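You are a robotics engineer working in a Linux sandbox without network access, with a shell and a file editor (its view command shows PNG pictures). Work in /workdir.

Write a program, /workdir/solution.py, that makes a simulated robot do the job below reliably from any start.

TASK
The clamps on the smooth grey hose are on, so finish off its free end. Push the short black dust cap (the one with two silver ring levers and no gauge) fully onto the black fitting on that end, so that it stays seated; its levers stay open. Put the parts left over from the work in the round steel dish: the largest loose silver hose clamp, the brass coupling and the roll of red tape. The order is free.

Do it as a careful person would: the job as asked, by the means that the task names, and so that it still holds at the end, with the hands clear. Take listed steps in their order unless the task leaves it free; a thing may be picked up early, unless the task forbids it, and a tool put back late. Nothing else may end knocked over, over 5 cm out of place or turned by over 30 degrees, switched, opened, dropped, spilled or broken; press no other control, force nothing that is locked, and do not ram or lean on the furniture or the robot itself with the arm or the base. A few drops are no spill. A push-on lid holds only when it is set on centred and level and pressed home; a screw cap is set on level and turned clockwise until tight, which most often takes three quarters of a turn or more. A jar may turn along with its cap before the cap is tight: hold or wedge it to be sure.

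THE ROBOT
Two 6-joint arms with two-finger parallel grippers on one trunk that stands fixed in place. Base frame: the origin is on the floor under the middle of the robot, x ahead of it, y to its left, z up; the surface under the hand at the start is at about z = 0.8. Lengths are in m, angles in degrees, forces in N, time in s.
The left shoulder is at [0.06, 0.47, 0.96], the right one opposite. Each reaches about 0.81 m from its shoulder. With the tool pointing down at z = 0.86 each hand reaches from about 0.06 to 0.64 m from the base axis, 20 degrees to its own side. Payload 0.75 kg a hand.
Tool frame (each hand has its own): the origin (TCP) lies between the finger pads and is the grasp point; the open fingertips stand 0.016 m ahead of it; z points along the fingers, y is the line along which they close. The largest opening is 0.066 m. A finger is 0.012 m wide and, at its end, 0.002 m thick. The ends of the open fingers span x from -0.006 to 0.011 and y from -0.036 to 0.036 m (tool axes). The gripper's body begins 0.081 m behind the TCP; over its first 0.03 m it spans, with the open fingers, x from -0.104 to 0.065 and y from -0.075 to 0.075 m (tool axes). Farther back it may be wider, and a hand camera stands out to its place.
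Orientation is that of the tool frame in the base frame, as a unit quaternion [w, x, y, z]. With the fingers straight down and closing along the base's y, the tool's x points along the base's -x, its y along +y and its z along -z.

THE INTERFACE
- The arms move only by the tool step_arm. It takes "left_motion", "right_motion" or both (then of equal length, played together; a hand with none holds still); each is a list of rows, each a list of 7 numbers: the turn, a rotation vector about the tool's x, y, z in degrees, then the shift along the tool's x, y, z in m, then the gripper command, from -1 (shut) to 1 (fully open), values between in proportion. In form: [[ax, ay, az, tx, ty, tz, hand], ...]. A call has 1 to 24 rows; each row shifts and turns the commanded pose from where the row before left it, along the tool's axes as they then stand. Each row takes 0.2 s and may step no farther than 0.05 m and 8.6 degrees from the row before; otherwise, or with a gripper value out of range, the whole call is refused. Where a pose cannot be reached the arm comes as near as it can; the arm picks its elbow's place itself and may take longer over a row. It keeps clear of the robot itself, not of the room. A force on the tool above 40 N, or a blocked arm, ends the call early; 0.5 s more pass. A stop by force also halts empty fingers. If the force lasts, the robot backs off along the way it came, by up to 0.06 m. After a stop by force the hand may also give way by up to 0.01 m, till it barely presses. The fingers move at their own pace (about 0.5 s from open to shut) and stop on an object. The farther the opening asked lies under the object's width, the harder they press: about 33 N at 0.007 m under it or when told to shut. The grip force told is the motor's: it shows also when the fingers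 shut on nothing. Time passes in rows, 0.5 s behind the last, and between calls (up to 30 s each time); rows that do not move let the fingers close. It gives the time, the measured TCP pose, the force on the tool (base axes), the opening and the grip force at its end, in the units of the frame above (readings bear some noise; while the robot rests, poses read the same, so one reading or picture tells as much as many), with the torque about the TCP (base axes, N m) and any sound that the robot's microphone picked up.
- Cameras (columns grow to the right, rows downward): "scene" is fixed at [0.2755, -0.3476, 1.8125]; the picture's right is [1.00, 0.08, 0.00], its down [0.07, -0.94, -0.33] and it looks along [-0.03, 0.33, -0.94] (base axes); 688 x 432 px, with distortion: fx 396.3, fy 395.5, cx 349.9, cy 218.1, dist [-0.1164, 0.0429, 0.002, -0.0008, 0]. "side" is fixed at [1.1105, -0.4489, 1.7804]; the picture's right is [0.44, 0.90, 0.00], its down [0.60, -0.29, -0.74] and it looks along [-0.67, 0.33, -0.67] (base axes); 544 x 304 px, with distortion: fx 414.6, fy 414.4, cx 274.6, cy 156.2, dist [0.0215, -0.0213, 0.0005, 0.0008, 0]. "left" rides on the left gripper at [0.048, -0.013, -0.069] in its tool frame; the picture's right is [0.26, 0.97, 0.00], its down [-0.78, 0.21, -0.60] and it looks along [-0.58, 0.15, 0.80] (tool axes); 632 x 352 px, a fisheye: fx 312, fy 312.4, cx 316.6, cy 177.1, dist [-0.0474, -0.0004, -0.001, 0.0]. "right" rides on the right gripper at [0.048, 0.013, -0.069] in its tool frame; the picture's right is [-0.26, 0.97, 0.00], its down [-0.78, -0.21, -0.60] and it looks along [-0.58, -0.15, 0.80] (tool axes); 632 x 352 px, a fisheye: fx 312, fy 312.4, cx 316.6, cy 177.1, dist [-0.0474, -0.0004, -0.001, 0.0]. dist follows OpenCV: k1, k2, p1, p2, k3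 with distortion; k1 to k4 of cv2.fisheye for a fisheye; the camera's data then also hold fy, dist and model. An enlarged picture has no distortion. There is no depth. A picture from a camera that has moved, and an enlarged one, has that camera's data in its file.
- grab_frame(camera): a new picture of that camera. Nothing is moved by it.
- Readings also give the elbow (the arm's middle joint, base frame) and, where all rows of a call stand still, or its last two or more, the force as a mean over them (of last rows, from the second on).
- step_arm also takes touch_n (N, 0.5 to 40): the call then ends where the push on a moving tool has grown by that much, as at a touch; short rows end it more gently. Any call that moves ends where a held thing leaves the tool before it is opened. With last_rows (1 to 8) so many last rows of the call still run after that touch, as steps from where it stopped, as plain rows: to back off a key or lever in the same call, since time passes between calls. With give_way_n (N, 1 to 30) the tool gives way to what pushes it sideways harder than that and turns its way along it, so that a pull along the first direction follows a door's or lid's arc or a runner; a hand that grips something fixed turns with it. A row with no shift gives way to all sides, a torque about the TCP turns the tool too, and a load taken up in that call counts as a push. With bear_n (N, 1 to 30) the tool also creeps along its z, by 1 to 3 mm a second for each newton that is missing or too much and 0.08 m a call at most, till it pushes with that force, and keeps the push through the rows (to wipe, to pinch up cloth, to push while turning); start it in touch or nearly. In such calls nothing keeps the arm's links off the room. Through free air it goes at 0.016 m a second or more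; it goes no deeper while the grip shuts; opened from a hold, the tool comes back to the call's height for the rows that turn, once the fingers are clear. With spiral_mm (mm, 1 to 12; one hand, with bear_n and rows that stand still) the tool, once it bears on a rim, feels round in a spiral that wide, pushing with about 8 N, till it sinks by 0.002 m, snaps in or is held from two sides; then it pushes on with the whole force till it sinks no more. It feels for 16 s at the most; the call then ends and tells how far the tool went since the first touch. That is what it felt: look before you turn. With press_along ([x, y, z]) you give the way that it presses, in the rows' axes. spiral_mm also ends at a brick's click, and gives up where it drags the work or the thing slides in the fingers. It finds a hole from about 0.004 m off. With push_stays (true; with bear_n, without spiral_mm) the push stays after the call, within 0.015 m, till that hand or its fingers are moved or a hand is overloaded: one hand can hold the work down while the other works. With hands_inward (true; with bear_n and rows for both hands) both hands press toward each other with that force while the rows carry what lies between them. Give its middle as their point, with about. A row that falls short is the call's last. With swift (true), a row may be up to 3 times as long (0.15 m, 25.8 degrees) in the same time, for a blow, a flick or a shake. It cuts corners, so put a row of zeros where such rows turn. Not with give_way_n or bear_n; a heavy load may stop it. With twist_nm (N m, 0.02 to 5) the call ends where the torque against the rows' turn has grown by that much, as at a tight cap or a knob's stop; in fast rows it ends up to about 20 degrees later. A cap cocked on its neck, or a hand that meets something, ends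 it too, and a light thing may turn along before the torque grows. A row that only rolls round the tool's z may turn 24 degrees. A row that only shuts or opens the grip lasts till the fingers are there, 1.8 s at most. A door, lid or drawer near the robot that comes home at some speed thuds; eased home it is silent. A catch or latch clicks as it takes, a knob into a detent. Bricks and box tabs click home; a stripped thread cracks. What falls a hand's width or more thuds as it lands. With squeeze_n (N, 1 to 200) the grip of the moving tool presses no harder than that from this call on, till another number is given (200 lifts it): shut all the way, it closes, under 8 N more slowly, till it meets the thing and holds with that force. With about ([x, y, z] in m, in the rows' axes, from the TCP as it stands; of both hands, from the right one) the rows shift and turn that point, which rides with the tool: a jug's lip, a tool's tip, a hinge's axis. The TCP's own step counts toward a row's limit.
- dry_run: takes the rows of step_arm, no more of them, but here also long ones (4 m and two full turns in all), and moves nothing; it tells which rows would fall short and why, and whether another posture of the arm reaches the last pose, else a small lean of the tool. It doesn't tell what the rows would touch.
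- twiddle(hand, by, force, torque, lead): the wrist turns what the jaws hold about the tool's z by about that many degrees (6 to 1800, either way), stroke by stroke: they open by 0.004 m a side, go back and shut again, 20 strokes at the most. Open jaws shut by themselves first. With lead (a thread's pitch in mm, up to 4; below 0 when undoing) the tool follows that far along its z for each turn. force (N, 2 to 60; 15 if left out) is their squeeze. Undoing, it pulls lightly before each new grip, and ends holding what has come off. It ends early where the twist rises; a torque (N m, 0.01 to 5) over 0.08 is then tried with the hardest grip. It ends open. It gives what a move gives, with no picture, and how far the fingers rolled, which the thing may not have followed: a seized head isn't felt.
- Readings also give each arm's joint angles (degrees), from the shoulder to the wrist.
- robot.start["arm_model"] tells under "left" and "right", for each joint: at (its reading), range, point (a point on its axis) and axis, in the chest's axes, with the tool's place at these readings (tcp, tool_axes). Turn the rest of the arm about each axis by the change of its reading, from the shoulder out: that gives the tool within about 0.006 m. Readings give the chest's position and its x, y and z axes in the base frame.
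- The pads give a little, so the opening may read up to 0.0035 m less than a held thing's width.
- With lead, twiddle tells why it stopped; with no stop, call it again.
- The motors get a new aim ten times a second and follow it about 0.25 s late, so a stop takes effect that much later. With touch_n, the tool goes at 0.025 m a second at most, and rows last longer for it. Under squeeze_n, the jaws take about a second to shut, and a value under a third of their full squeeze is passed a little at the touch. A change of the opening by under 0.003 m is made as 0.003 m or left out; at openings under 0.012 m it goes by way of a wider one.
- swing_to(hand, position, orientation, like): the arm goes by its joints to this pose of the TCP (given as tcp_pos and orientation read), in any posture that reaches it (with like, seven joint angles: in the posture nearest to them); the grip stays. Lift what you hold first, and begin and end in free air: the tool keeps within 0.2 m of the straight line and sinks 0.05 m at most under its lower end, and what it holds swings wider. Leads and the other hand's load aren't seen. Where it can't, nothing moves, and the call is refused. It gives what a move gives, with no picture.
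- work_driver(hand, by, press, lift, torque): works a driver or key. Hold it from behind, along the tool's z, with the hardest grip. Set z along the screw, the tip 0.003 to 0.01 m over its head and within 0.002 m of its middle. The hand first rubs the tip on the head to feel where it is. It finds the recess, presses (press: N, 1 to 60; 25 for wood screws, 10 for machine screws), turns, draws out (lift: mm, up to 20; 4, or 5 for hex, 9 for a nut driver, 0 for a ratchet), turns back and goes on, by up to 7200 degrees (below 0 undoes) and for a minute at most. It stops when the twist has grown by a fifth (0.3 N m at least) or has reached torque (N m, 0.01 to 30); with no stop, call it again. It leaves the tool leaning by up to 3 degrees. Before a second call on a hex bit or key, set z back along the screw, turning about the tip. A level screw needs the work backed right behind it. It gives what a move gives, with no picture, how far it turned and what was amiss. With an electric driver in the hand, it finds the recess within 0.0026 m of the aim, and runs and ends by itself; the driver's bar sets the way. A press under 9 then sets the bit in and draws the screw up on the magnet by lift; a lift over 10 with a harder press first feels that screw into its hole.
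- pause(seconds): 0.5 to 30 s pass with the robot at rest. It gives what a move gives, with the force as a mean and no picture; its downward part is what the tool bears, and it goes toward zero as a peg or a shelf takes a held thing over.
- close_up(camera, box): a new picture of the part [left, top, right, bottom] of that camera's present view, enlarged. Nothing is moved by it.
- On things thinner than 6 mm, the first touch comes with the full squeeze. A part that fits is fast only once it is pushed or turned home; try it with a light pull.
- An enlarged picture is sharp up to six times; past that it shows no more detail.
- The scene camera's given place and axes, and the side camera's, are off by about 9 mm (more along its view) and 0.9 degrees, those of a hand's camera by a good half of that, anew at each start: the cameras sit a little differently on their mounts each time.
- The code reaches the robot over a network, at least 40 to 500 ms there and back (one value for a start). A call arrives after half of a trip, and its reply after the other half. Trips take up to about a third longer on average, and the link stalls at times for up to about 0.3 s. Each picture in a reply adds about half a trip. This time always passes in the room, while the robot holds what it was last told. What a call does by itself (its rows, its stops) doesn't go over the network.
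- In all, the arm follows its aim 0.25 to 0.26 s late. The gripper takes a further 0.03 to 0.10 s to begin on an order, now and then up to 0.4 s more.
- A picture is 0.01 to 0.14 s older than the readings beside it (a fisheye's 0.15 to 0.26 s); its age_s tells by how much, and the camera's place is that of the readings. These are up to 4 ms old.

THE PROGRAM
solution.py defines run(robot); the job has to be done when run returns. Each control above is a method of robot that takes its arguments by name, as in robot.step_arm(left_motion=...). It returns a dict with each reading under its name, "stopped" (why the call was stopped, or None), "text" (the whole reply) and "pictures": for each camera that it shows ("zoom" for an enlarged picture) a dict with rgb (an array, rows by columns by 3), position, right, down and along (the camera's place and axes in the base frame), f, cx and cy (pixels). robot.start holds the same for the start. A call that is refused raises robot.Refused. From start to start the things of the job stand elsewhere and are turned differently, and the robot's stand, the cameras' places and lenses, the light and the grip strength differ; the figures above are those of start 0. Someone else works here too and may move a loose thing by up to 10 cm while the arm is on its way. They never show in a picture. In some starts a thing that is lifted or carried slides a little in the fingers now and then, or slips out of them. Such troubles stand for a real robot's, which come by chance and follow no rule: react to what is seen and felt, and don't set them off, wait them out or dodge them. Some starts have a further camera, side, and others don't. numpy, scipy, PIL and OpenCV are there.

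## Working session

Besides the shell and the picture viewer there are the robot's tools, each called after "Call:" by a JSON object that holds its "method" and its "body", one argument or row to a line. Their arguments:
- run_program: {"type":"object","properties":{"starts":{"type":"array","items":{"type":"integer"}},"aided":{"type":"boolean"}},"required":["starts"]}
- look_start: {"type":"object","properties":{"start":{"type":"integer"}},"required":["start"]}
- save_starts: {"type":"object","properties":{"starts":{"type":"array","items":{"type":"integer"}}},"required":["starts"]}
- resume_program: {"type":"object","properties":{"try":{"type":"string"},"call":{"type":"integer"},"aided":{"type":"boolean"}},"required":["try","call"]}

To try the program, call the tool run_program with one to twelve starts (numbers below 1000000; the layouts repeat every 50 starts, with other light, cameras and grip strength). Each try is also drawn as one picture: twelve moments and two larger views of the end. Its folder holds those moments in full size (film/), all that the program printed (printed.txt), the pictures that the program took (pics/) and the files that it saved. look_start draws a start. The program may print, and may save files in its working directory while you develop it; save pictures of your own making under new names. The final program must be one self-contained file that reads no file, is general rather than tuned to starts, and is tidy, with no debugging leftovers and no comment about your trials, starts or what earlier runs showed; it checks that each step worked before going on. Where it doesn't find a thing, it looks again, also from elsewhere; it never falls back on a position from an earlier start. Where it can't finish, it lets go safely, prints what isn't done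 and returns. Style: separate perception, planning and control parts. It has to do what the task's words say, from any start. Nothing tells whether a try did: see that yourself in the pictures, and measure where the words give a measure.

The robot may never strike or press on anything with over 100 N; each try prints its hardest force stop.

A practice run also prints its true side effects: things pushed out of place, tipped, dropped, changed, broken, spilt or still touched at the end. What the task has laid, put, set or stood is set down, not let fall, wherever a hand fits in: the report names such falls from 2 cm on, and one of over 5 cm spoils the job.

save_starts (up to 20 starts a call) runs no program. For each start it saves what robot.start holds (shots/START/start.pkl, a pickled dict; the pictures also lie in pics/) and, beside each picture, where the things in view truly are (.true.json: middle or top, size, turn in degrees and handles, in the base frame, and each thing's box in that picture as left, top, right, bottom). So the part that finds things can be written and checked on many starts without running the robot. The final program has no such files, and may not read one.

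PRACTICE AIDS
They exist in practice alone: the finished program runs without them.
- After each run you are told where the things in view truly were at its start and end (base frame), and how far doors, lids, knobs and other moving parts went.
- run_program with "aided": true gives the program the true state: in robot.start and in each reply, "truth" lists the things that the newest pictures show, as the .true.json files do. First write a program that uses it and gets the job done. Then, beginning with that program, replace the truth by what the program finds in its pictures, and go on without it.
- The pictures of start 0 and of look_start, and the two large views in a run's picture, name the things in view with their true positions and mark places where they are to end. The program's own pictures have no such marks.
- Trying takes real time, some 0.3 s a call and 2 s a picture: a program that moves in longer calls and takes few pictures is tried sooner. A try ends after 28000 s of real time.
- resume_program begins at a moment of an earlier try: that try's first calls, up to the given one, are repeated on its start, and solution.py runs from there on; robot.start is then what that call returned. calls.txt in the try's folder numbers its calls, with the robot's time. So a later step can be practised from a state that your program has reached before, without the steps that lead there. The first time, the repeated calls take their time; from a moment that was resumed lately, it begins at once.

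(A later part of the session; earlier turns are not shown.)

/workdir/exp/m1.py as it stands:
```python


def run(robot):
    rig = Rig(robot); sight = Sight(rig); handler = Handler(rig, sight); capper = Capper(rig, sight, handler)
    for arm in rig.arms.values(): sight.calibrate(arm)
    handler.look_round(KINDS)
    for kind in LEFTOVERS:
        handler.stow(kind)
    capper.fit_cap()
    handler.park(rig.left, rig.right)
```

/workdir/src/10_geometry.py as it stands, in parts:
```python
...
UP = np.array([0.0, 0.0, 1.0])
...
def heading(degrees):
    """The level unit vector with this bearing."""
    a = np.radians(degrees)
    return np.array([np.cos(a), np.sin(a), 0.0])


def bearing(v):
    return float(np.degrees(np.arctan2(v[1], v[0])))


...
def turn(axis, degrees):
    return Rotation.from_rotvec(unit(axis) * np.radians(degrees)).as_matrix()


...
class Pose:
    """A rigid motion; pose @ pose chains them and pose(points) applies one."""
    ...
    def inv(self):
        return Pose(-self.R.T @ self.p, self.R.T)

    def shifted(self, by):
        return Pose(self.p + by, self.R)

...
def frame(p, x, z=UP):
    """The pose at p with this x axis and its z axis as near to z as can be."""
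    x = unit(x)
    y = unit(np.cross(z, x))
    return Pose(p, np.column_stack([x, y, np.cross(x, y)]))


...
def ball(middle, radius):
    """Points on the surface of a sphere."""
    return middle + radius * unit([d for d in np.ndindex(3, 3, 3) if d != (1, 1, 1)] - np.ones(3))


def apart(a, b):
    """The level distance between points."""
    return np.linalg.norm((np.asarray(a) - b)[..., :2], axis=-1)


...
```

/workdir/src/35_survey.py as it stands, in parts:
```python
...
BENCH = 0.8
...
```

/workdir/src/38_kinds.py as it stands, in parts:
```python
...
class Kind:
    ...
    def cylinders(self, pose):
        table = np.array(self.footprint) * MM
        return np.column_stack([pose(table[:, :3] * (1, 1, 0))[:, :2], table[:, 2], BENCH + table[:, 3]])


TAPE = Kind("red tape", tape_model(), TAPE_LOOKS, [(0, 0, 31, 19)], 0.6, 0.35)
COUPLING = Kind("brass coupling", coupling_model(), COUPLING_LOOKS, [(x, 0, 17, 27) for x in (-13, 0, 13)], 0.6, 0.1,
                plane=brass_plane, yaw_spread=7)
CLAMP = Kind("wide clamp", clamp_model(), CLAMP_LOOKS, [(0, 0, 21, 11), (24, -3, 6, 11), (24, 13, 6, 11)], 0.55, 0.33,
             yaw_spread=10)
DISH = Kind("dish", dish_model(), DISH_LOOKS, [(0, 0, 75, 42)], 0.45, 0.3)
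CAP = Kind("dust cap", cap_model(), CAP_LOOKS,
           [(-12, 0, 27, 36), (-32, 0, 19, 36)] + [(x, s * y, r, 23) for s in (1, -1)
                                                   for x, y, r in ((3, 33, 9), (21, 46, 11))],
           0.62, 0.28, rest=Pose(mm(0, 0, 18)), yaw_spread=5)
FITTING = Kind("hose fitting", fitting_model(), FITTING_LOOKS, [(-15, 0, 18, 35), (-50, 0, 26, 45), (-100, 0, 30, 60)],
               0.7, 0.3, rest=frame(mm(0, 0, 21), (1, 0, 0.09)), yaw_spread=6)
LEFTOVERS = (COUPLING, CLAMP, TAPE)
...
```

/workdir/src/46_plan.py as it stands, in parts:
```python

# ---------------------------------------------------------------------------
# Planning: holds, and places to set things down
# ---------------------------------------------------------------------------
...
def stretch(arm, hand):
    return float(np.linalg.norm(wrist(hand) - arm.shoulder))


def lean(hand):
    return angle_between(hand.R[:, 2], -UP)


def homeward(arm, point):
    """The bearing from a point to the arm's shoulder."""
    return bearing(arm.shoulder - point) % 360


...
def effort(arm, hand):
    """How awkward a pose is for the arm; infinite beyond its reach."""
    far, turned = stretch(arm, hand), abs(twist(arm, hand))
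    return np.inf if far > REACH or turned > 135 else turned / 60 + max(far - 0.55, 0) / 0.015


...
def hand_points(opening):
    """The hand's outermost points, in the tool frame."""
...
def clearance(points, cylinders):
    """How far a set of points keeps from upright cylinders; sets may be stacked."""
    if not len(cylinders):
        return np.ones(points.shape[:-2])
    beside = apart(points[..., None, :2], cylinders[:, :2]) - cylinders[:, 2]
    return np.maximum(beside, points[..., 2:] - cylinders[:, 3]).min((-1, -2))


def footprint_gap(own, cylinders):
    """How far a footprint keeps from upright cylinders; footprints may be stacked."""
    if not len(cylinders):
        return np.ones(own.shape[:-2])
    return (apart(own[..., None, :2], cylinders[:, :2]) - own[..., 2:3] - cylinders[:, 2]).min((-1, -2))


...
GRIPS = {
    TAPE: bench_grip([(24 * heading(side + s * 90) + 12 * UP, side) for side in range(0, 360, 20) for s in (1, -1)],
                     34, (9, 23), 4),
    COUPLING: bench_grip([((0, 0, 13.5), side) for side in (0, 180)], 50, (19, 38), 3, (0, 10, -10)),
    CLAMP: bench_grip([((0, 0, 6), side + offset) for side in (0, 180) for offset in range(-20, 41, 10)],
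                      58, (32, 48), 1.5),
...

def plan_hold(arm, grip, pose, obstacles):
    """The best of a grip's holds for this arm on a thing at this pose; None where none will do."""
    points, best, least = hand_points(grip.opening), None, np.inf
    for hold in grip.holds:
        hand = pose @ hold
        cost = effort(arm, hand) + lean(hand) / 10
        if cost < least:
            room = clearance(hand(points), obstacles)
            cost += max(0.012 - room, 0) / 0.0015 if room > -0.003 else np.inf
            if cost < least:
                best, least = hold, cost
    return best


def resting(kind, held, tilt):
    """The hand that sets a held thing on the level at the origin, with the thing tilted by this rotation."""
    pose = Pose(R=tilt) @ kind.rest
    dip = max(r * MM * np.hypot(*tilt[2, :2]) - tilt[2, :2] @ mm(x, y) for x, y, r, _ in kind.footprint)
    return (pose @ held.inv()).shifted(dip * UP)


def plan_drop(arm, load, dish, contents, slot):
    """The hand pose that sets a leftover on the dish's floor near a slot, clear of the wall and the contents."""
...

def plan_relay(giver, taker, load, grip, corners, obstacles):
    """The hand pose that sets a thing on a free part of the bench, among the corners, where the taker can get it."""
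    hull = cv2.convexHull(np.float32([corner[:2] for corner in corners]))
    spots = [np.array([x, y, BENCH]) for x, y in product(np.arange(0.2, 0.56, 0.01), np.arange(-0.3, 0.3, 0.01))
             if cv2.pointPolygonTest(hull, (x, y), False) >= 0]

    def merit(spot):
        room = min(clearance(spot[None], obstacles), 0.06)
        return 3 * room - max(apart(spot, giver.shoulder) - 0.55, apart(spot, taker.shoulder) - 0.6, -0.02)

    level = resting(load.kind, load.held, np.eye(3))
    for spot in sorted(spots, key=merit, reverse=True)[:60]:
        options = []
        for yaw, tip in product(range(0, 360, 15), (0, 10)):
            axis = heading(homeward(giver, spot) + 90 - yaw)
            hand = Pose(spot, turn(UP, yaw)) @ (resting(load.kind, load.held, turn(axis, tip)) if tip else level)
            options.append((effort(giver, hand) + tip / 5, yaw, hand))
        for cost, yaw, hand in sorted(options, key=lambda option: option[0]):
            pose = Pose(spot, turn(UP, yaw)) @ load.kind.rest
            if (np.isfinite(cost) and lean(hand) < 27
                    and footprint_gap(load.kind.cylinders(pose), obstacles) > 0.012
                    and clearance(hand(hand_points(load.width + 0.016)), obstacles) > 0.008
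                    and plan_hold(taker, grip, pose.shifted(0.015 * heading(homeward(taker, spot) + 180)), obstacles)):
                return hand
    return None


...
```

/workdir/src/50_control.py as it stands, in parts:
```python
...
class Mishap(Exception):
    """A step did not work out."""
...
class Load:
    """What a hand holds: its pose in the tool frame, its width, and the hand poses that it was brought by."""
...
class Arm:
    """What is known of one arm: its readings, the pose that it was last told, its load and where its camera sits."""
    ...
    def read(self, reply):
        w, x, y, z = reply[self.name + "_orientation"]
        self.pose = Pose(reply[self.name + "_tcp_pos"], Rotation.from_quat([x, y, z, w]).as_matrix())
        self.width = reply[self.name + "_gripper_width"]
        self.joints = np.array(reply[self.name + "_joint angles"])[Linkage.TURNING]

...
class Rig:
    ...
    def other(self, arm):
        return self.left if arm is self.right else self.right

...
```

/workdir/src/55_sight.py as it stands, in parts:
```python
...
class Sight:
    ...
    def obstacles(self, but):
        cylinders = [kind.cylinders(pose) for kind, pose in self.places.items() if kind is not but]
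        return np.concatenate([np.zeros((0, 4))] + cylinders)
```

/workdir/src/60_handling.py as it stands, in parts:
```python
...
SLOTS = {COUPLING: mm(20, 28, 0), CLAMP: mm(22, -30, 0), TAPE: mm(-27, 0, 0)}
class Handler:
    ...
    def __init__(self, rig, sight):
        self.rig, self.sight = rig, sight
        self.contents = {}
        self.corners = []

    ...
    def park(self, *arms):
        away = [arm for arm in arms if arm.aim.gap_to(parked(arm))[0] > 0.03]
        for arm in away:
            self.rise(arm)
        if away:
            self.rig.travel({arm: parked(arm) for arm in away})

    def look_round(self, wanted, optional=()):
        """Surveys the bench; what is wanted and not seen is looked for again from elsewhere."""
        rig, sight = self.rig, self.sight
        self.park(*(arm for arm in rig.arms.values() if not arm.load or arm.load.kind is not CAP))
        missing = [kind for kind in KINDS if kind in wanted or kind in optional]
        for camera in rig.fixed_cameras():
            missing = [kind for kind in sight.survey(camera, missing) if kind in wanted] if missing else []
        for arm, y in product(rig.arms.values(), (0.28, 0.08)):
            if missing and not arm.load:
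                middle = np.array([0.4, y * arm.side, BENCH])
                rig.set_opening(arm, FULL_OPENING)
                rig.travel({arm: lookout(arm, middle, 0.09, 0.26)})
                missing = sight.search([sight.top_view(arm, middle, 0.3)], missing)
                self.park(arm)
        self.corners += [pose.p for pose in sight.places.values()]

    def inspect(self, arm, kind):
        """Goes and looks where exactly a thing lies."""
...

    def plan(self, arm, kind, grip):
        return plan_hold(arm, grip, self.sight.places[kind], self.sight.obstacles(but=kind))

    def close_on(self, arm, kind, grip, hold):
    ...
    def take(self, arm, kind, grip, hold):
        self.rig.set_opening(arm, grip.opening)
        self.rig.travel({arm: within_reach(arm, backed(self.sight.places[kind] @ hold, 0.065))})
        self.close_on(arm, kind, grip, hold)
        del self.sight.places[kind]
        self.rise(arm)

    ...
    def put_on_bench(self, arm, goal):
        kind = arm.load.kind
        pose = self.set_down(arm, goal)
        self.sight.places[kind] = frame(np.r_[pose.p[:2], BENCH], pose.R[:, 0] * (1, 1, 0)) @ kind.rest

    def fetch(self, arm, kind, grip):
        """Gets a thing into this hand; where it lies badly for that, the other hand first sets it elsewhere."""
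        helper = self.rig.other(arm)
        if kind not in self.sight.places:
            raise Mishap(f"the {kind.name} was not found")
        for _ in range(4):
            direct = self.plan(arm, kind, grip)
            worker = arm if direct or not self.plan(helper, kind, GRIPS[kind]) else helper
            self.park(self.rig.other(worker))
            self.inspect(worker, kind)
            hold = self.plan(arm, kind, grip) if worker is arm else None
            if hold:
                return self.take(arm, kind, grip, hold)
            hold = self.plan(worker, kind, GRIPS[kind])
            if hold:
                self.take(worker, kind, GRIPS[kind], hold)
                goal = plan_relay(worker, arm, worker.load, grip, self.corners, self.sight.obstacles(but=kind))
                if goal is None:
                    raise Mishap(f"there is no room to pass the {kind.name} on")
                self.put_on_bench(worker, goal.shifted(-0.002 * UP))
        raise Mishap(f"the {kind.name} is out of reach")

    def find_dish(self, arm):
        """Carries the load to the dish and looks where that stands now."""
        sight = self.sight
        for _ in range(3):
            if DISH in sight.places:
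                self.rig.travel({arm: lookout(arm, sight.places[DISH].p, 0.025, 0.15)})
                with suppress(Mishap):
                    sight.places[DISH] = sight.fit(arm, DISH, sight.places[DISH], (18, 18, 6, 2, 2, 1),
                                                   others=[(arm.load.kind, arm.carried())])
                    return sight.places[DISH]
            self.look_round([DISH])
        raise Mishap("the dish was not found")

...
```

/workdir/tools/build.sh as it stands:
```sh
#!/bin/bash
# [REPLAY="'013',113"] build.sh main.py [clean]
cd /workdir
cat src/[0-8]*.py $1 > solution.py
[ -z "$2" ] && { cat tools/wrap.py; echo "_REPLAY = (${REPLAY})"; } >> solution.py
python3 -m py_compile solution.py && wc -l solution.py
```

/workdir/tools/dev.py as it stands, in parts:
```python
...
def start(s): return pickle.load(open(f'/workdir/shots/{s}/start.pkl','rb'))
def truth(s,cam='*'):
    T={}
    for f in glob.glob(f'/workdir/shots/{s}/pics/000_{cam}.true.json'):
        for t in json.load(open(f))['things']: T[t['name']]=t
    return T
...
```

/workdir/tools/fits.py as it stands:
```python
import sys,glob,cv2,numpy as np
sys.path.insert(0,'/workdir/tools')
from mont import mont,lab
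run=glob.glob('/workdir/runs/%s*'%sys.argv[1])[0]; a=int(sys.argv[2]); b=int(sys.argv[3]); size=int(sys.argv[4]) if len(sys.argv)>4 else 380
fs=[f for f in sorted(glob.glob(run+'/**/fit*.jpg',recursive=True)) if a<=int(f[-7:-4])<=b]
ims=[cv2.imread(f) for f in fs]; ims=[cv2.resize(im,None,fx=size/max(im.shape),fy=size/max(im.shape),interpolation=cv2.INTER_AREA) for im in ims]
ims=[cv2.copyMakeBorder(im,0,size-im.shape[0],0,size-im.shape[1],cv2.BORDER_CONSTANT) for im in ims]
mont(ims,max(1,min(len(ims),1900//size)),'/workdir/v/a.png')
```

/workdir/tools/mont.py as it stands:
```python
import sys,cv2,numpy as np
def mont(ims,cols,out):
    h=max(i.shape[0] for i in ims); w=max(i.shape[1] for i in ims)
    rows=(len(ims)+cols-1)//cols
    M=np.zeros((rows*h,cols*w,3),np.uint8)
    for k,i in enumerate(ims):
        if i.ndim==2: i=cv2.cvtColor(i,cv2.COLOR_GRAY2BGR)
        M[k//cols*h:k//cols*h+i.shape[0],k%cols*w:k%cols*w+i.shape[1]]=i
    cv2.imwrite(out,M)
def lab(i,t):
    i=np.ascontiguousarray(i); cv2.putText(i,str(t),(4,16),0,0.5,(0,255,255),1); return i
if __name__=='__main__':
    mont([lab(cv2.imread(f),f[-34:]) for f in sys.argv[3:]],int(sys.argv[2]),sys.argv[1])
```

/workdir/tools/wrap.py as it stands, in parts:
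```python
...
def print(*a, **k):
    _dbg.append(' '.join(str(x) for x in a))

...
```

```bash
cd /workdir; python3 - <<'E'
import re
p='src/46_plan.py'; s=open(p).read()
a=s.index('def plan_hold('); b=s.index('def resting(')
s=s[:a]+'''def hold_cost(arm, hand, opening, obstacles):
    """How poor a hold is, by the arm's effort, the hand's lean and the room round it; infinite where it won't do."""
    cost = effort(arm, hand) + lean(hand) / 10
    room = clearance(hand(hand_points(opening)), obstacles) if np.isfinite(cost) else 1.0
    return cost + max(0.012 - room, 0) / 0.0015 if room > -0.003 else np.inf


def plan_holds(arm, grip, pose, obstacles):
    """Those of a grip's holds that this arm can take on a thing at this pose, the best first."""
    costs = [hold_cost(arm, pose @ hold, grip.opening, obstacles) for hold in grip.holds]
    return [grip.holds[i] for i in np.argsort(costs) if np.isfinite(costs[i])]


'''+s[b:]
a=s.index('def plan_relay('); b=s.index('# ---------------------------------------------------------------------------\n# Planning: the cap')
s=s[:a]+'''def free_spots(bench, obstacles):
    """Places clear of the obstacles on the stretch of bench that these footprints span."""
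    rims = np.concatenate([ball(np.array([x, y, 0]), radius) for x, y, radius, _ in bench])
    hull = cv2.convexHull(np.float32(rims[:, :2]))
    grid = product(*(np.arange(low, high, 0.012) for low, high in zip(rims.min(0), rims.max(0)[:2])))
    spots = np.array([(x, y, BENCH) for x, y in grid if cv2.pointPolygonTest(hull, (x, y), True) > 0.015])
    return spots[clearance(spots[:, None], obstacles) > 0.035]


def plan_relay(giver, taker, kind, pose, grip, bench, obstacles):
    """The giver's hold on a thing, and the pose to set it down in so that the taker can get it with its grip."""
    own, spots = GRIPS[kind], free_spots(bench, obstacles)
    far = np.maximum(apart(spots, giver.shoulder), apart(spots, taker.shoulder))
    merit = np.minimum(clearance(spots[:, None], obstacles), 0.06) - np.maximum(far, 0.55)
    holds = plan_holds(giver, own, pose, obstacles)[:80]
    for spot in spots[np.argsort(-merit)[:25]]:
        places = [Pose(spot, turn(UP, homeward(giver, spot) - homeward(giver, pose.p) + bearing(pose.R[:, 0]) + yaw))
                  @ kind.rest for yaw in (0, 30, -30, 60, -60, 90, -90)]
        places = [there for there in places if footprint_gap(kind.cylinders(there), obstacles) > 0.012]
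        options = [(hold_cost(giver, there @ hold, own.opening, obstacles) + rank / 20, hold, there)
                   for there in places for rank, hold in enumerate(holds)]
        for cost, hold, there in sorted(options, key=lambda option: option[0])[:5]:
            beyond = there.shifted(-0.015 * heading(homeward(taker, spot)))
            if cost < 10 and plan_holds(taker, grip, beyond, obstacles):
                return hold, there
    return None


'''+s[b:]
open(p,'w').write(s)

p='src/60_handling.py'; s=open(p).read()
s=s.replace("self.corners = []","self.bench = np.zeros((0, 4))")
s=s.replace("self.corners += [pose.p for pose in sight.places.values()]","self.bench = np.concatenate([self.bench, sight.obstacles(but=FITTING)])")
s=s.replace("""    def plan(self, arm, kind, grip):
        return plan_hold(arm, grip, self.sight.places[kind], self.sight.obstacles(but=kind))
""","""    def holds(self, arm, kind, grip):
        return plan_holds(arm, grip, self.sight.places[kind], self.sight.obstacles(but=kind))
""")
a=s.index("    def fetch("); b=s.index("    def find_dish")
s=s[:a]+'''    def fetch(self, arm, kind, grip):
        """Gets a thing into this hand; where it lies badly for that, the other hand first sets it elsewhere."""
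        sight, helper = self.sight, self.rig.other(arm)
        if kind not in sight.places:
            raise Mishap(f"the {kind.name} was not found")
        for _ in range(4):
            worker = arm if self.holds(arm, kind, grip) or not self.holds(helper, kind, GRIPS[kind]) else helper
            self.park(self.rig.other(worker))
            self.inspect(worker, kind)
            holds = self.holds(arm, kind, grip) if worker is arm else None
            if holds:
                return self.take(arm, kind, grip, holds[0])
            relay = plan_relay(worker, arm, kind, sight.places[kind], grip, self.bench, sight.obstacles(but=kind))
            if relay:
                self.take(worker, kind, GRIPS[kind], relay[0])
                self.put_on_bench(worker, (relay[1] @ worker.load.held.inv()).shifted(-0.002 * UP))
        raise Mishap(f"the {kind.name} is out of reach")

'''+s[b:]
open(p,'w').write(s)
E
cat > /tmp/pl.py <<'E'
exec(open('/workdir/tools/dev.py').read())
import time,types
N={'insulating tape':TAPE,'brass coupling':COUPLING,'wide hose clamp':CLAMP,'steel parts dish':DISH,'dust cap':CAP,'cam adapter':FITTING}
def true_places(T):
    out={}
    for n,k in N.items():
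        if n not in T: continue
        t=T[n]; c=np.array(t['centre']); c[2]=0.8; yaw=t['yaw']
        if k is CAP: yaw+=90; c+=0.024*heading(yaw)
        if k is FITTING: yaw-=90; c+=0.033*heading(yaw)
        if k is CLAMP: c-=0.0045*heading(yaw)
        out[k]=frame(c,heading(yaw))@k.rest
    return out
if __name__=='__main__':
  for s in range(40):
    st=start(s); L,R=Arm('left',st),Arm('right',st); P=true_places(truth(s)); out=''; t0=time.time(); cont={}
    ob=lambda k: np.concatenate([q.cylinders(p) for q,p in P.items() if q is not k]); bench=ob(FITTING)
    for k in LEFTOVERS:
        if k not in P or DISH not in P: out+=' | ?'; continue
        h=plan_holds(L,GRIPS[k],P[k],ob(k)); out+=' | '+k.name[:4]
        if not h:
            g=plan_relay(R,L,k,P[k],GRIPS[k],bench,ob(k))
            if g is None: out+=' NORELAY'; continue
            P[k]=g[1]; out+=' relay%s l%.0f s%.3f'%(np.round(g[1].p[:2],2),lean(g[1]@g[0]),stretch(R,g[1]@g[0])); h=plan_holds(L,GRIPS[k],P[k],ob(k))
        h=h[0]; H=P[k]@h; out+=' l%.0f c%.0f'%(lean(H),min(99,1000*clearance(H(hand_points(GRIPS[k].opening)),ob(k))))
        del P[k]; C=np.concatenate([np.zeros((0,4))]+[o.cylinders(p) for o,p in cont.items()])
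        g=plan_drop(L,Load(k,h.inv(),GRIPS[k].widths.mean(),[]),P[DISH],C,SLOTS[k]); q=(g@h.inv()).shifted(-P[DISH].p); cont[k]=q; out+=' g%.0f'%(min(99,1000*footprint_gap(k.cylinders(q),C)))
    print(s,out,'%.0fs'%(time.time()-t0))
E
python3 /tmp/pl.py
```

```text
0  | bras l0 c47 g99 | wide l0 c32 g6 | red  relay[ 0.25 -0.05] l0 s0.469 l0 c48 g-3 1s
1  | bras l0 c16 g99 | wide l0 c18 g5 | red  relay[0.27 0.03] l0 s0.547 l0 c30 g-2 1s
2  | bras l13 c12 g99 | wide l0 c34 g8 | red  relay[ 0.27 -0.02] l0 s0.500 l0 c31 g-1 1s
3  | bras l26 c5 g99 | wide l0 c50 g11 | red  l16 c38 g-0 0s
4  | bras l0 c13 g99 | wide l0 c14 g5 | red  relay[0.28 0.06] l0 s0.552 l0 c22 g-2 1s
5  | bras l0 c14 g99 | wide l0 c32 g6 | red  relay[ 0.28 -0.01] l0 s0.510 l0 c27 g-2 1s
6  | bras l0 c22 g99 | wide l16 c4 g5 | red  l24 c12 g-2 1s
7  | bras l0 c26 g99 | wide l24 c35 g6 | red  relay[0.3  0.03] l0 s0.554 l0 c28 g1 1s
8  | bras l0 c37 g99 | wide relay[ 0.31 -0.02] l24 s0.435 l0 c15 g6 | red  relay[ 0.31 -0.02] l0 s0.526 l0 c40 g-3 1s
9  | bras l0 c47 g99 | wide relay[0.27 0.03] l0 s0.550 l0 c17 g6 | red  relay[0.27 0.03] l0 s0.547 l0 c41 g-1 1s
10  | bras l0 c19 g99 | wide l16 c41 g5 | red  relay[0.36 0.09] l24 s0.554 l0 c43 g-2 1s
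11  | bras l0 c19 g99 | wide l0 c11 g6 | red  relay[ 0.32 -0.02] l0 s0.527 l0 c35 g-3 1s
12  | bras l10 c12 g99 | wide l8 c24 g2 | red  NORELAY 1s
13  | bras l0 c25 g99 | wide l0 c14 g5 | red  l8 c33 g-3 0s
14  | bras l0 c42 g99 | wide l16 c16 g6 | red  relay[0.28 0.03] l0 s0.553 l0 c38 g-2 1s
15  | bras l0 c23 g99 | wide l0 c22 g5 | red  l16 c22 g-2 0s
16  | bras l0 c29 g99 | wide l0 c43 g6 | red  l24 c23 g-3 0s
17  | bras l8 c13 g99 | wide l0 c14 g3 | red  relay[ 0.33 -0.01] l0 s0.534 l0 c28 g2 1s
18  | bras l8 c13 g99 | wide l0 c48 g6 | red  l8 c30 g-1 1s
19  | bras l13 c13 g99 | wide l16 c37 g11 | red  l8 c41 g-2 1s
20  | bras l0 c30 g99 | wide l16 c14 g5 | red  relay[0.34 0.02] l0 s0.551 l0 c26 g-2 1s
21  | bras l0 c16 g99 | wide l16 c19 g8 | red  relay[ 0.27 -0.02] l0 s0.496 l0 c32 g-1 1s
22  | bras l0 c22 g99 | wide l0 c14 g6 | red  l16 c23 g-4 0s
23  | bras l13 c11 g99 | wide l0 c37 g11 | red  l24 c23 g-0 0s
24  | bras l13 c-0 g99 | wide l8 c17 g7 | red  relay[0.3  0.03] l0 s0.556 l0 c32 g-3 1s
25  | bras l10 c13 g99 | wide l16 c18 g5 | red  l24 c28 g-3 1s
26  | bras l0 c53 g99 | wide l0 c20 g5 | red  l0 c20 g-3 0s
27  | bras l0 c7 g99 | wide l16 c29 g8 | red  relay[0.3  0.04] l0 s0.555 l0 c34 g-1 1s
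28  | bras l16 c-2 g99 | wide l8 c21 g5 | red  l8 c19 g-2 0s
29  | bras l0 c29 g99 | wide l8 c2 g5 | red  relay[0.27 0.03] l0 s0.543 l0 c35 g-2 1s
30  | bras l0 c38 g99 | wide l16 c6 g6 | red  relay[0.26 0.01] l0 s0.523 l0 c39 g-2 1s
31  | bras l10 c24 g99 | wide l8 c24 g10 | red  relay[ 0.32 -0.  ] l0 s0.535 l0 c30 g0 1s
32  | bras l19 c2 g99 | wide l16 c12 g6 | red  relay[0.31 0.01] l0 s0.549 l0 c33 g2 1s
33  | bras l10 c25 g99 | wide l16 c14 g3 | red  relay[0.34 0.02] l0 s0.551 l0 c31 g-2 1s
34  | bras l19 c-2 g99 | wide l24 c16 g6 | red  relay[0.35 0.03] l8 s0.553 l0 c31 g2 1s
35  | bras l0 c33 g99 | wide l16 c13 g6 | red  relay[ 0.32 -0.02] l0 s0.519 l0 c36 g-3 1s
36  | bras l0 c16 g99 | wide l0 c27 g6 | red  relay[0.26 0.02] l0 s0.533 l0 c45 g-3 1s
37  | bras l0 c16 g99 | wide l16 c43 g5 | red  l0 c41 g-2 1s
38  | bras l0 c25 g99 | wide l0 c32 g5 | red  l0 c30 g-2 0s
39  | bras l10 c8 g99 | wide l0 c19 g6 | red  relay[ 0.26 -0.02] l0 s0.503 l0 c40 g2 1s
```

```bash
cd /workdir; python3 - <<'E'
p='src/46_plan.py'; s=open(p).read()
a=s.index('def free_spots('); b=s.index('    holds = plan_holds(giver, own')
s=s[:a]+'''def free_spots(bench, obstacles):
    """Places clear of the obstacles on the stretch of bench that these footprints span, and how good they are."""
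    rims = np.concatenate([ball(np.array([x, y, 0]), radius) for x, y, radius, _ in bench])
    hull = cv2.convexHull(np.float32(rims[:, :2]))
    grid = product(*(np.arange(low, high, 0.012) for low, high in zip(rims.min(0), rims.max(0)[:2])))
    spots = np.array([(x, y, BENCH) for x, y in grid])
    inside = np.array([cv2.pointPolygonTest(hull, (x, y), True) for x, y, _ in spots])
    room = clearance(spots[:, None], obstacles)
    free = (inside > 0.015) & (room > 0.035)
    return spots[free], (np.minimum(room, 0.06) + 2 * np.minimum(inside, 0.035))[free]


def plan_relay(giver, taker, kind, pose, grip, bench, obstacles):
    """The giver's hold on a thing, and the pose to set it down in so that the taker can get it with its grip."""
    own, (spots, merit) = GRIPS[kind], free_spots(bench, obstacles)
    merit -= np.maximum(np.maximum(apart(spots, giver.shoulder), apart(spots, taker.shoulder)), 0.55)
'''+s[b:]
s=s.replace("spots[np.argsort(-merit)[:25]]","spots[np.argsort(-merit)[:80]]")
open(p,'w').write(s)
p='src/60_handling.py'; s=open(p).read()
s=s.replace("self.bench = np.zeros((0, 4))","self.vacated = []")
s=s.replace("        self.bench = np.concatenate([self.bench, sight.obstacles(but=FITTING)])\n","")
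s=s.replace("        del self.sight.places[kind]\n","        self.vacated.append(kind.cylinders(self.sight.places.pop(kind)))\n")
s=s.replace("            relay = plan_relay(worker, arm, kind, sight.places[kind], grip, self.bench, sight.obstacles(but=kind))",
"            bench = np.concatenate([sight.obstacles(but=FITTING), *self.vacated])\n            relay = plan_relay(worker, arm, kind, sight.places[kind], grip, bench, sight.obstacles(but=kind))")
open(p,'w').write(s)
E
python3 /tmp/pl.py | grep -i relay | sed 's/| bras[^|]*//'
```

```text
0  | wide l0 c32 g6 | red  relay[0.27 0.03] l0 s0.547 l0 c35 g-3 1s
1  | wide l0 c18 g5 | red  relay[0.28 0.03] l0 s0.551 l0 c22 g-2 1s
2  | wide l0 c34 g8 | red  relay[ 0.28 -0.02] l0 s0.505 l0 c27 g-1 1s
4  | wide l0 c14 g5 | red  relay[0.3  0.08] l8 s0.567 l0 c30 g-2 1s
5  | wide l0 c32 g6 | red  relay[ 0.28 -0.01] l0 s0.510 l0 c27 g-2 1s
7  | wide l24 c35 g6 | red  relay[0.31 0.04] l0 s0.549 l0 c38 g1 1s
8  | wide relay[ 0.32 -0.02] l24 s0.441 l0 c14 g5 | red  relay[ 0.32 -0.02] l0 s0.532 l0 c33 g-2 1s
9  | wide relay[0.28 0.03] l0 s0.555 l0 c15 g6 | red  relay[0.28 0.03] l0 s0.551 l0 c35 g-1 1s
10  | wide l16 c41 g5 | red  relay[0.37 0.09] l24 s0.560 l0 c33 g-2 1s
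11  | wide l0 c11 g6 | red  relay[ 0.33 -0.02] l0 s0.533 l0 c27 g-3 1s
12  | wide l8 c24 g2 | red  NORELAY 4s
14  | wide l16 c16 g6 | red  relay[0.29 0.03] l0 s0.557 l0 c34 g-2 1s
17  | wide l0 c14 g3 | red  relay[ 0.33 -0.01] l0 s0.534 l0 c28 g2 1s
20  | wide l16 c14 g5 | red  relay[0.35 0.03] l8 s0.558 l0 c35 g-2 1s
21  | wide l16 c19 g8 | red  relay[ 0.28 -0.02] l0 s0.501 l0 c28 g-1 1s
24  | wide l8 c17 g7 | red  relay[0.32 0.04] l8 s0.549 l0 c46 g-3 1s
27  | wide l16 c29 g8 | red  relay[0.31 0.04] l0 s0.552 l0 c28 g-1 1s
29  | wide l8 c2 g5 | red  relay[0.28 0.03] l0 s0.548 l0 c27 g-2 1s
30  | wide l16 c6 g6 | red  relay[0.27 0.04] l0 s0.550 l0 c40 g-2 1s
31  | wide l8 c24 g10 | red  relay[0.34 0.02] l0 s0.555 l0 c25 g0 1s
32  | wide l16 c12 g6 | red  relay[0.32 0.01] l0 s0.546 l0 c27 g2 1s
33  | wide l16 c14 g3 | red  relay[0.36 0.05] l8 s0.572 l0 c48 g-2 1s
34  | wide l24 c16 g6 | red  relay[0.37 0.05] l8 s0.568 l0 c15 g2 1s
35  | wide l16 c13 g6 | red  relay[ 0.33 -0.01] l0 s0.535 l0 c27 g-2 1s
36  | wide l0 c27 g6 | red  relay[0.28 0.03] l0 s0.549 l0 c31 g-3 1s
39  | wide l0 c19 g6 | red  relay[ 0.27 -0.02] l0 s0.508 l0 c27 g2 1s
```

```bash
cd /workdir; python3 - <<'E'
p='src/46_plan.py'; s=open(p).read()
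s=s.replace("    holds = plan_holds(giver, own, pose, obstacles)[:80]\n","    holds = plan_holds(giver, own, pose, obstacles)\n")
s=s.replace("+ rank / 20, hold, there)","+ 4 * rank / len(holds), hold, there)")
open(p,'w').write(s)
E
python3 /tmp/pl.py | grep -i relay | sed 's/| bras[^|]*//' | awk '{print $1,$(NF-8),$(NF-7),$(NF-6),$(NF-5),$(NF-4),$(NF-3),$(NF-2),$NF}' | tr '\n' ';'; tools/build.sh exp/m1.py
```

```text
0 red relay[0.27 0.03] l0 s0.547 l0 c35 1s;1 red relay[0.28 0.03] l0 s0.547 l0 c25 1s;2 relay[ 0.28 -0.02] l0 s0.505 l0 c27 1s;4 red relay[0.3 0.08] l16 s0.546 l0 c32 1s;5 relay[ 0.28 -0.01] l0 s0.510 l0 c27 1s;7 red relay[0.31 0.04] l0 s0.549 l0 c38 1s;8 relay[ 0.32 -0.02] l0 s0.532 l0 c33 1s;9 red relay[0.28 0.03] l0 s0.551 l0 c35 1s;10 red relay[0.37 0.09] l24 s0.560 l0 c33 1s;11 relay[ 0.33 -0.02] l0 s0.533 l0 c27 1s;12 red relay[0.38 0.09] l24 s0.555 l0 c28 1s;14 red relay[0.29 0.03] l0 s0.549 l0 c34 1s;17 relay[ 0.33 -0.01] l0 s0.534 l0 c28 1s;20 red relay[0.35 0.03] l8 s0.558 l0 c35 1s;21 relay[ 0.28 -0.02] l0 s0.501 l0 c28 1s;24 red relay[0.32 0.04] l8 s0.549 l0 c46 1s;27 red relay[0.31 0.04] l8 s0.544 l0 c28 1s;29 red relay[0.28 0.03] l0 s0.548 l0 c27 1s;30 red relay[0.27 0.04] l0 s0.550 l0 c40 1s;31 red relay[0.34 0.02] l0 s0.555 l0 c25 1s;32 red relay[0.32 0.01] l0 s0.551 l0 c28 1s;33 red relay[0.36 0.05] l16 s0.542 l0 c48 1s;34 red relay[0.37 0.05] l16 s0.546 l0 c36 1s;35 relay[ 0.33 -0.01] l0 s0.539 l0 c27 1s;36 red relay[0.28 0.03] l0 s0.549 l0 c31 1s;39 relay[ 0.27 -0.02] l0 s0.508 l0 c27 1s;1686 solution.py
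```

Call:
{"method": "run_program", "body": {
  "starts": [7]
}}

```text
start 7: the program ran to its end; ended at 50 s after 33 calls; force stops 1, the hardest at 48 N; side effects: parts dish is still touched; picture: runs/019_start7/film.png
truly, at the start (base frame, m): wide hose clamp middle [0.449, -0.012, 0.805], turned -118.0 degrees; steel parts dish middle [0.395, 0.239, 0.821], turned 64.0 degrees; cam adapter middle [0.478, -0.331, 0.817], turned -132.0 degrees; brass coupling middle [0.306, 0.005, 0.814], turned 116.0 degrees; insulating tape middle [0.257, -0.182, 0.809], turned 2.0 degrees; dust cap second cam lever middle [0.341, -0.105, 0.818], turned to 125.0 degrees (shut 0.0, open 125.0); dust cap first cam lever middle [0.341, -0.036, 0.818], turned to 125.0 degrees (shut 0.0, open 125.0); dust cap middle [0.37, -0.07, 0.818], turned 90.0 degrees; wide clamp screw middle [0.45, -0.035, 0.805], turned to -0.0 degrees (shut 0.0, open 720.0); rear clamp screw middle [0.484, -0.359, 0.827], turned to 0.0 degrees (shut 0.0, open 1980.0); nut driver middle [0.528, -0.028, 0.816], turned 94.0 degrees; gauge coupler first cam lever middle [0.509, 0.191, 0.818], turned to 0.0 degrees (shut 0.0, open 125.0); test valve lever middle [0.516, 0.265, 0.845], turned to 0.0 degrees (shut 0.0, open 90.0); gauge coupler middle [0.532, 0.24, 0.827], turned -177.0 degrees; gauge coupler second cam lever middle [0.56, 0.193, 0.818], turned to 0.0 degrees (shut 0.0, open 125.0); outlet hose middle [0.608, -0.318, 0.847]
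truly, at the end (base frame, m): wide hose clamp middle [0.449, -0.012, 0.805], turned -118.0 degrees; steel parts dish middle [0.395, 0.239, 0.821], turned 64.0 degrees; cam adapter middle [0.478, -0.331, 0.817], turned -132.0 degrees; brass coupling middle [0.412, 0.261, 0.828], turned 137.0 degrees; insulating tape middle [0.257, -0.182, 0.809], turned 2.0 degrees; test valve lever middle [0.516, 0.265, 0.845], turned to 0.0 degrees (shut 0.0, open 90.0); gauge coupler first cam lever middle [0.509, 0.191, 0.818], turned to 0.0 degrees (shut 0.0, open 125.0); gauge coupler middle [0.532, 0.24, 0.827], turned -177.0 degrees; gauge needle middle [0.533, 0.219, 0.855], turned to 0.0 degrees (shut 0.0, open 270.0); gauge coupler second cam lever middle [0.56, 0.193, 0.818], turned to 0.0 degrees (shut 0.0, open 125.0); hose clamp middle [0.622, 0.31, 0.809], turned -170.0 degrees; clamp tray middle [0.65, 0.315, 0.815], turned 90.0 degrees; spare clamp screw middle [0.657, 0.279, 0.809], turned to 0.0 degrees (shut 0.0, open 720.0); hose clamp middle [0.671, 0.267, 0.809], turned 100.0 degrees; nut driver middle [0.528, -0.028, 0.816], turned 94.0 degrees; worn rubber gasket middle [0.605, 0.45, 0.802], turned 90.0 degrees
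truly, parts that move: dust cap second cam lever turns from 0 (shut) to 125 (open) degrees: 125 at the start, 125 to 125 on the way, 125 at the end; dust cap first cam lever turns from 0 (shut) to 125 (open) degrees: 125 at the start, 125 to 125 on the way, 125 at the end; wide clamp screw turns from 0 (shut) to 720 (open) degrees: -0 at the start, -0 to -0 on the way, -0 at the end; rear clamp screw turns from 0 (shut) to 1980 (open) degrees: 0 at the start, 0 to 0 on the way, 0 at the end; gauge coupler first cam lever turns from 0 (shut) to 125 (open) degrees: 0 at the start, 0 to 0 on the way, 0 at the end; test valve lever turns from 0 (shut) to 90 (open) degrees: 0 at the start, 0 to 0 on the way, 0 at the end; gauge coupler second cam lever turns from 0 (shut) to 125 (open) degrees: 0 at the start, 0 to 0 on the way, 0 at the end; pump rocker switch turns from -12 (shut) to 12 (open) degrees: -12 at the start, -12 to -12 on the way, -12 at the end
: r = old(self, *a, **k)
             ~~~^^^^^^^^^^^^^^^
  File "solution.py", line 1333, in let_go
    self.rig.set_opening(arm, min(width + wider, FULL_OPENING))
    ~~~~~~~~~~~~~~~~~~~~^^^^^^^^^^^^^^^^^^^^^^^^^^^^^^^^^^^^^^^
  File "solution.py", line 1123, in set_opening
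    self.follow({arm: [arm.aim] * 3})
    ~~~~~~~~~~~^^^^^^^^^^^^^^^^^^^^^^
  File "solution.py", line 1094, in follow
    raise Mishap(stopped)
<run_path>.Mishap: stopped in row 1 (left hand): the force on the tool passed its limit at 48 N (the readings are from after the stop); the commanded pose is now the measured one
```

```bash
cd /workdir; cat runs/019_start7/dbg.txt | cut -c1-260 | head -60; python3 tools/fits.py 019_start7 1 12 380
```

```text
  fit1  score 0.46 moved [ 2.4 -3.5 -2.5] [-0.4 -0.2  0.1] at [0.341 0.083 1.029] yaw 179.9 pitch 0.3
  fit2  score 0.53 moved [ 6.7  1.4 -4.2] [0.4 0.  0.4] at [ 0.35  -0.216  1.032] yaw 179.7 pitch 0.5
[2] look_round [dish fitting cap coupling clamp tape]
     [6] search: {dish: 0.92, fitting: 0.91, cap: 0.93, coupling: 0.99, clamp: 0.82, tape: 1.0} dish(0.399 0.247 0.800 y0 p0) fitting(0.470 -0.305 0.821 y136 p5) cap(0.351 -0.070 0.818 y180 p0) coupling(0.311 0.008 0.800 y120 p0) clamp(0.457 -0.006 0.800 y-120
[6] stow coupling
[6] inspect L coupling
     [8] spot: {coupling: 0.98, cap: 0.89}(0.303 0.001 0.800 y120 p0)
  fit3  score 0.57 moved [  1.6  -3.4 -10.8] [ 3.2  0.6 -4.2] at [0.306 0.004 0.789] yaw 115.8 pitch -0.7
  fit4  score 0.54 moved [-3.1 -0.3  7.8] [-0.1 -0.2  0.3] at [0.308 0.002 0.797] yaw 116.1 pitch -0.4
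  fit5  score 0.56 moved [ 3.4 -0.6  1.3] [0.7 0.1 0. ] at [0.307 0.005 0.798] yaw 116.1 pitch -0.5
     [23] close_on: L p[0.312 0.005 0.818] off[-5.  2. -9.] w25.4 q[60. 44. 69.  4. 66. -6.] s0.529 lean 4 twist -4 err [ 0.5 -3.4 -0.3]
[24] find_dish L
  fit6  score 0.74 moved [ 0.6 -3.1 -0.7] [-1.4  2.  -0. ] at [0.392 0.237 0.799] yaw -0.0 pitch -2.0
[26] set_down L (0.411 0.262 0.821 y135 p-0) 0.010
   [33] step_arm stopped in row 1 (left hand): the force on the tool passed its limit at 48 N (the readings ['stops so far: 1, the hardest at 48 N', 'stopped in row 1 (left hand): the force on the tool passed its limit at 48 N (the readings are from after the 
   MISHAP in let_go stopped in row 1 (left hand): the force on the tool passed its limit at 48 N (the readings are from after the stop); the commanded pose is now the mea
Traceback (most recent call last):
  File "solution.py", line 1605, in run
    _run(rec)
    ~~~~^^^^^
  File "solution.py", line 1567, in run
    handler.stow(kind)
    ~~~~~~~~~~~~^^^^^^
  File "solution.py", line 1654, in new
    try: r = old(self, *a, **k)
             ~~~^^^^^^^^^^^^^^^
  File "solution.py", line 1393, in stow
    self.contents[kind] = self.set_down(arm, goal, 0.01).shifted(-dish.p)
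                          ~~~~~~~~~~~~~^^^^^^^^^^^^^^^^^
  File "solution.py", line 1654, in new
    try: r = old(self, *a, **k)
             ~~~^^^^^^^^^^^^^^^
  File "solution.py", line 1343, in set_down
    self.let_go(arm, wider)
    ~~~~~~~~~~~^^^^^^^^^^^^
  File "solution.py", line 1654, in new
    try: r = old(self, *a, **k)
             ~~~^^^^^^^^^^^^^^^
  File "solution.py", line 1333, in let_go
    self.rig.set_opening(arm, min(width + wider, FULL_OPENING))
    ~~~~~~~~~~~~~~~~~~~~^^^^^^^^^^^^^^^^^^^^^^^^^^^^^^^^^^^^^^^
  File "solution.py", line 1123, in set_opening
    self.follow({arm: [arm.aim] * 3})
    ~~~~~~~~~~~^^^^^^^^^^^^^^^^^^^^^^
  File "solution.py", line 1094, in follow
    raise Mishap(stopped)
<run_path>.Mishap: stopped in row 1 (left hand): the force on the tool passed its limit at 48 N (the readings are from after the stop); the commanded pose is now the measured one
```

View /workdir/v/a.png

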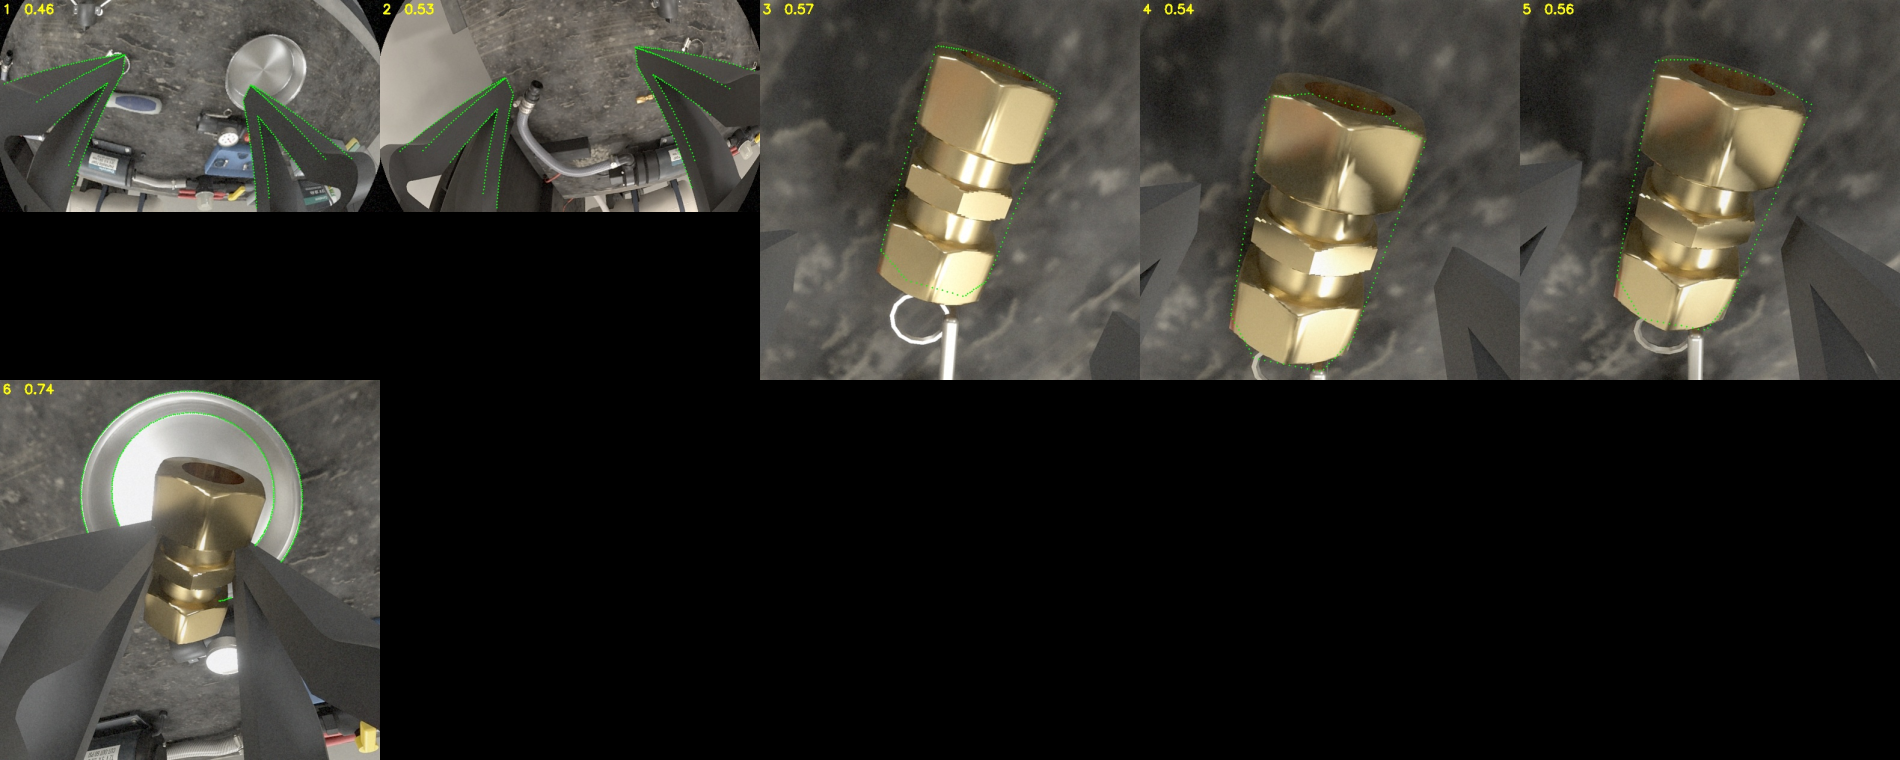

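```bash
cd /workdir; cat > tools/calls.py <<'E'
import sys,glob,pickle,numpy as np
np.set_printoptions(precision=4,suppress=True,linewidth=200)
run=glob.glob('/workdir/runs/%s*'%sys.argv[1])[0]; a,b=int(sys.argv[2]),int(sys.argv[3]); h=sys.argv[4]
L=pickle.load(open(run+'/log.pkl','rb'))
for i,(n,k,r) in enumerate(L):
    if a<=i<=b and 'left_tcp_pos' in r:
        m=np.array(k.get(h+'_motion',[[0]*7]))
        print(i,n[:4],len(m),np.round(m[:,3:6].sum(0)*1000,1),'p',np.round(r[h+'_tcp_pos'],4),'F',np.round(r[h+'_ft_force']),'w%.1f'%(1000*r[h+'_gripper_width']),'t%.0f'%r['clock'],(r.get('stopped') or '')[:40],r.get('heard',''))
E
python3 tools/calls.py 019 8 33 left; python3 - <<'E'
import json,glob
T=json.load(open('/workdir/shots/7/pics/000_scene.true.json'))
for t in T['things']:
    if 'dish' in t['name'] or 'coupling' in t['name'] or 'tape' in t['name'] or 'wide' in t['name']: print(t)
print({k:v for k,v in T.items() if k!='things'})
E
```

```text
9 step 3 [0. 0. 0.] p [0.2878 0.0534 0.9446] F [-1.  3.  3.] w49.9 t23  
10 step 5 [-54.1 -10.4  55. ] p [0.305  0.0031 0.8893] F [-11.  21.  -2.] w49.9 t25  
12 step 5 [-0.4  5.  50. ] p [ 0.3088 -0.0025  0.8439] F [ 2. -4.  6.] w49.9 t27  
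13 step 1 [6.3 3.1 4.5] p [0.3093 0.0053 0.8361] F [ 3. -7.  3.] w49.9 t28  
14 step 1 [-0.4 -0.9 -2.1] p [0.3095 0.0054 0.8355] F [ 0. -2.  1.] w49.9 t29  
15 step 1 [-0.4 -1.  -2.5] p [0.3095 0.0054 0.8355] F [ 3. -5.  1.] w49.9 t30  
16 step 1 [-0.4 -1.  -2.5] p [0.3092 0.0059 0.8355] F [ 1. -1. -1.] w49.9 t30  
18 step 1 [-4.4 -1.1  8.6] p [0.3071 0.0029 0.8333] F [-10.  19.   2.] w49.9 t32  
19 step 1 [-2.6  1.9  6.3] p [0.3084 0.0009 0.8271] F [-10.  19.   2.] w49.9 t33  
21 step 1 [3.1 2.1 8.7] p [ 0.3112 -0.0001  0.8228] F [ 3. -5.  7.] w49.9 t34  
22 step 1 [ 5.2 -0.1  4.5] p [0.3089 0.0036 0.818 ] F [  8. -16.  12.] w49.9 t35  
23 step 3 [0. 0. 0.] p [0.3118 0.0053 0.8177] F [  9. -15.   9.] w25.4 t37  
24 step 7 [   0.2   -4.4 -105.9] p [0.307  0.0119 0.8935] F [ -1.   1. -10.] w25.1 t39  
25 step 9 [151.5 198.4 -41.2] p [0.3696 0.2537 0.9422] F [ 13. -10.   0.] w25.1 t41  
27 step 5 [-26.4  30.9  64.2] p [0.4057 0.2623 0.8886] F [-13.   8.   0.] w25.1 t44  
28 step 4 [-3.9  2.7 47.7] p [0.4172 0.2568 0.8446] F [ 3. -3.  5.] w25.1 t45  
29 step 1 [ 7.9 -1.3  3.6] p [0.4116 0.2621 0.8383] F [ 5. -4.  3.] w25.1 t46  
30 step 2 [ 0.  -1.2 17.3] p [0.4126 0.2614 0.8311] F [ 6. -3. 20.] w25.1 t47  
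31 step 1 [ 1.3 -1.3 10.1] p [0.4148 0.2599 0.8308] F [ 3.  0. 31.] w25.1 t48  
32 step 1 [ 3.8 -1.8  9.9] p [0.415  0.2599 0.8308] F [-7.  6. 38.] w25.1 t49  
33 step 3 [0. 0. 0.] p [0.418  0.2634 0.8311] F [-2.  2.  2.] w34.7 t50 stopped in row 1 (left hand): the force  
{'name': 'wide hose clamp', 'centre': [0.449, -0.012, 0.805], 'size': [0.05, 0.044, 0.011], 'yaw': -118.0, 'tilt': 0, 'foot_top_z': [0.8, 0.811], 'box': [338, 296, 355, 313]}
{'name': 'steel parts dish', 'centre': [0.395, 0.239, 0.821], 'size': [0.15, 0.146, 0.042], 'yaw': 64.0, 'tilt': 0, 'foot_top_z': [0.8, 0.842], 'box': [415, 266, 472, 324]}
{'name': 'brass coupling', 'centre': [0.306, 0.005, 0.814], 'size': [0.052, 0.031, 0.027], 'yaw': 116.0, 'tilt': 0, 'foot_top_z': [0.8, 0.827], 'box': [348, 244, 369, 259]}
{'name': 'insulating tape', 'centre': [0.257, -0.182, 0.809], 'size': [0.062, 0.062, 0.019], 'yaw': 2.0, 'tilt': 0, 'foot_top_z': [0.8, 0.819], 'box': [279, 215, 303, 238]}
{'name': 'wide clamp screw', 'centre': [0.45, -0.035, 0.805], 'moves': 'turns', 'axis': [-0.88, 0.47, 0.0], 'pivot': [0.452, -0.037, 0.805], 'now': -0.0, 'shut_open': [0.0, 720.0]}
{'time_s': 0.0}
```

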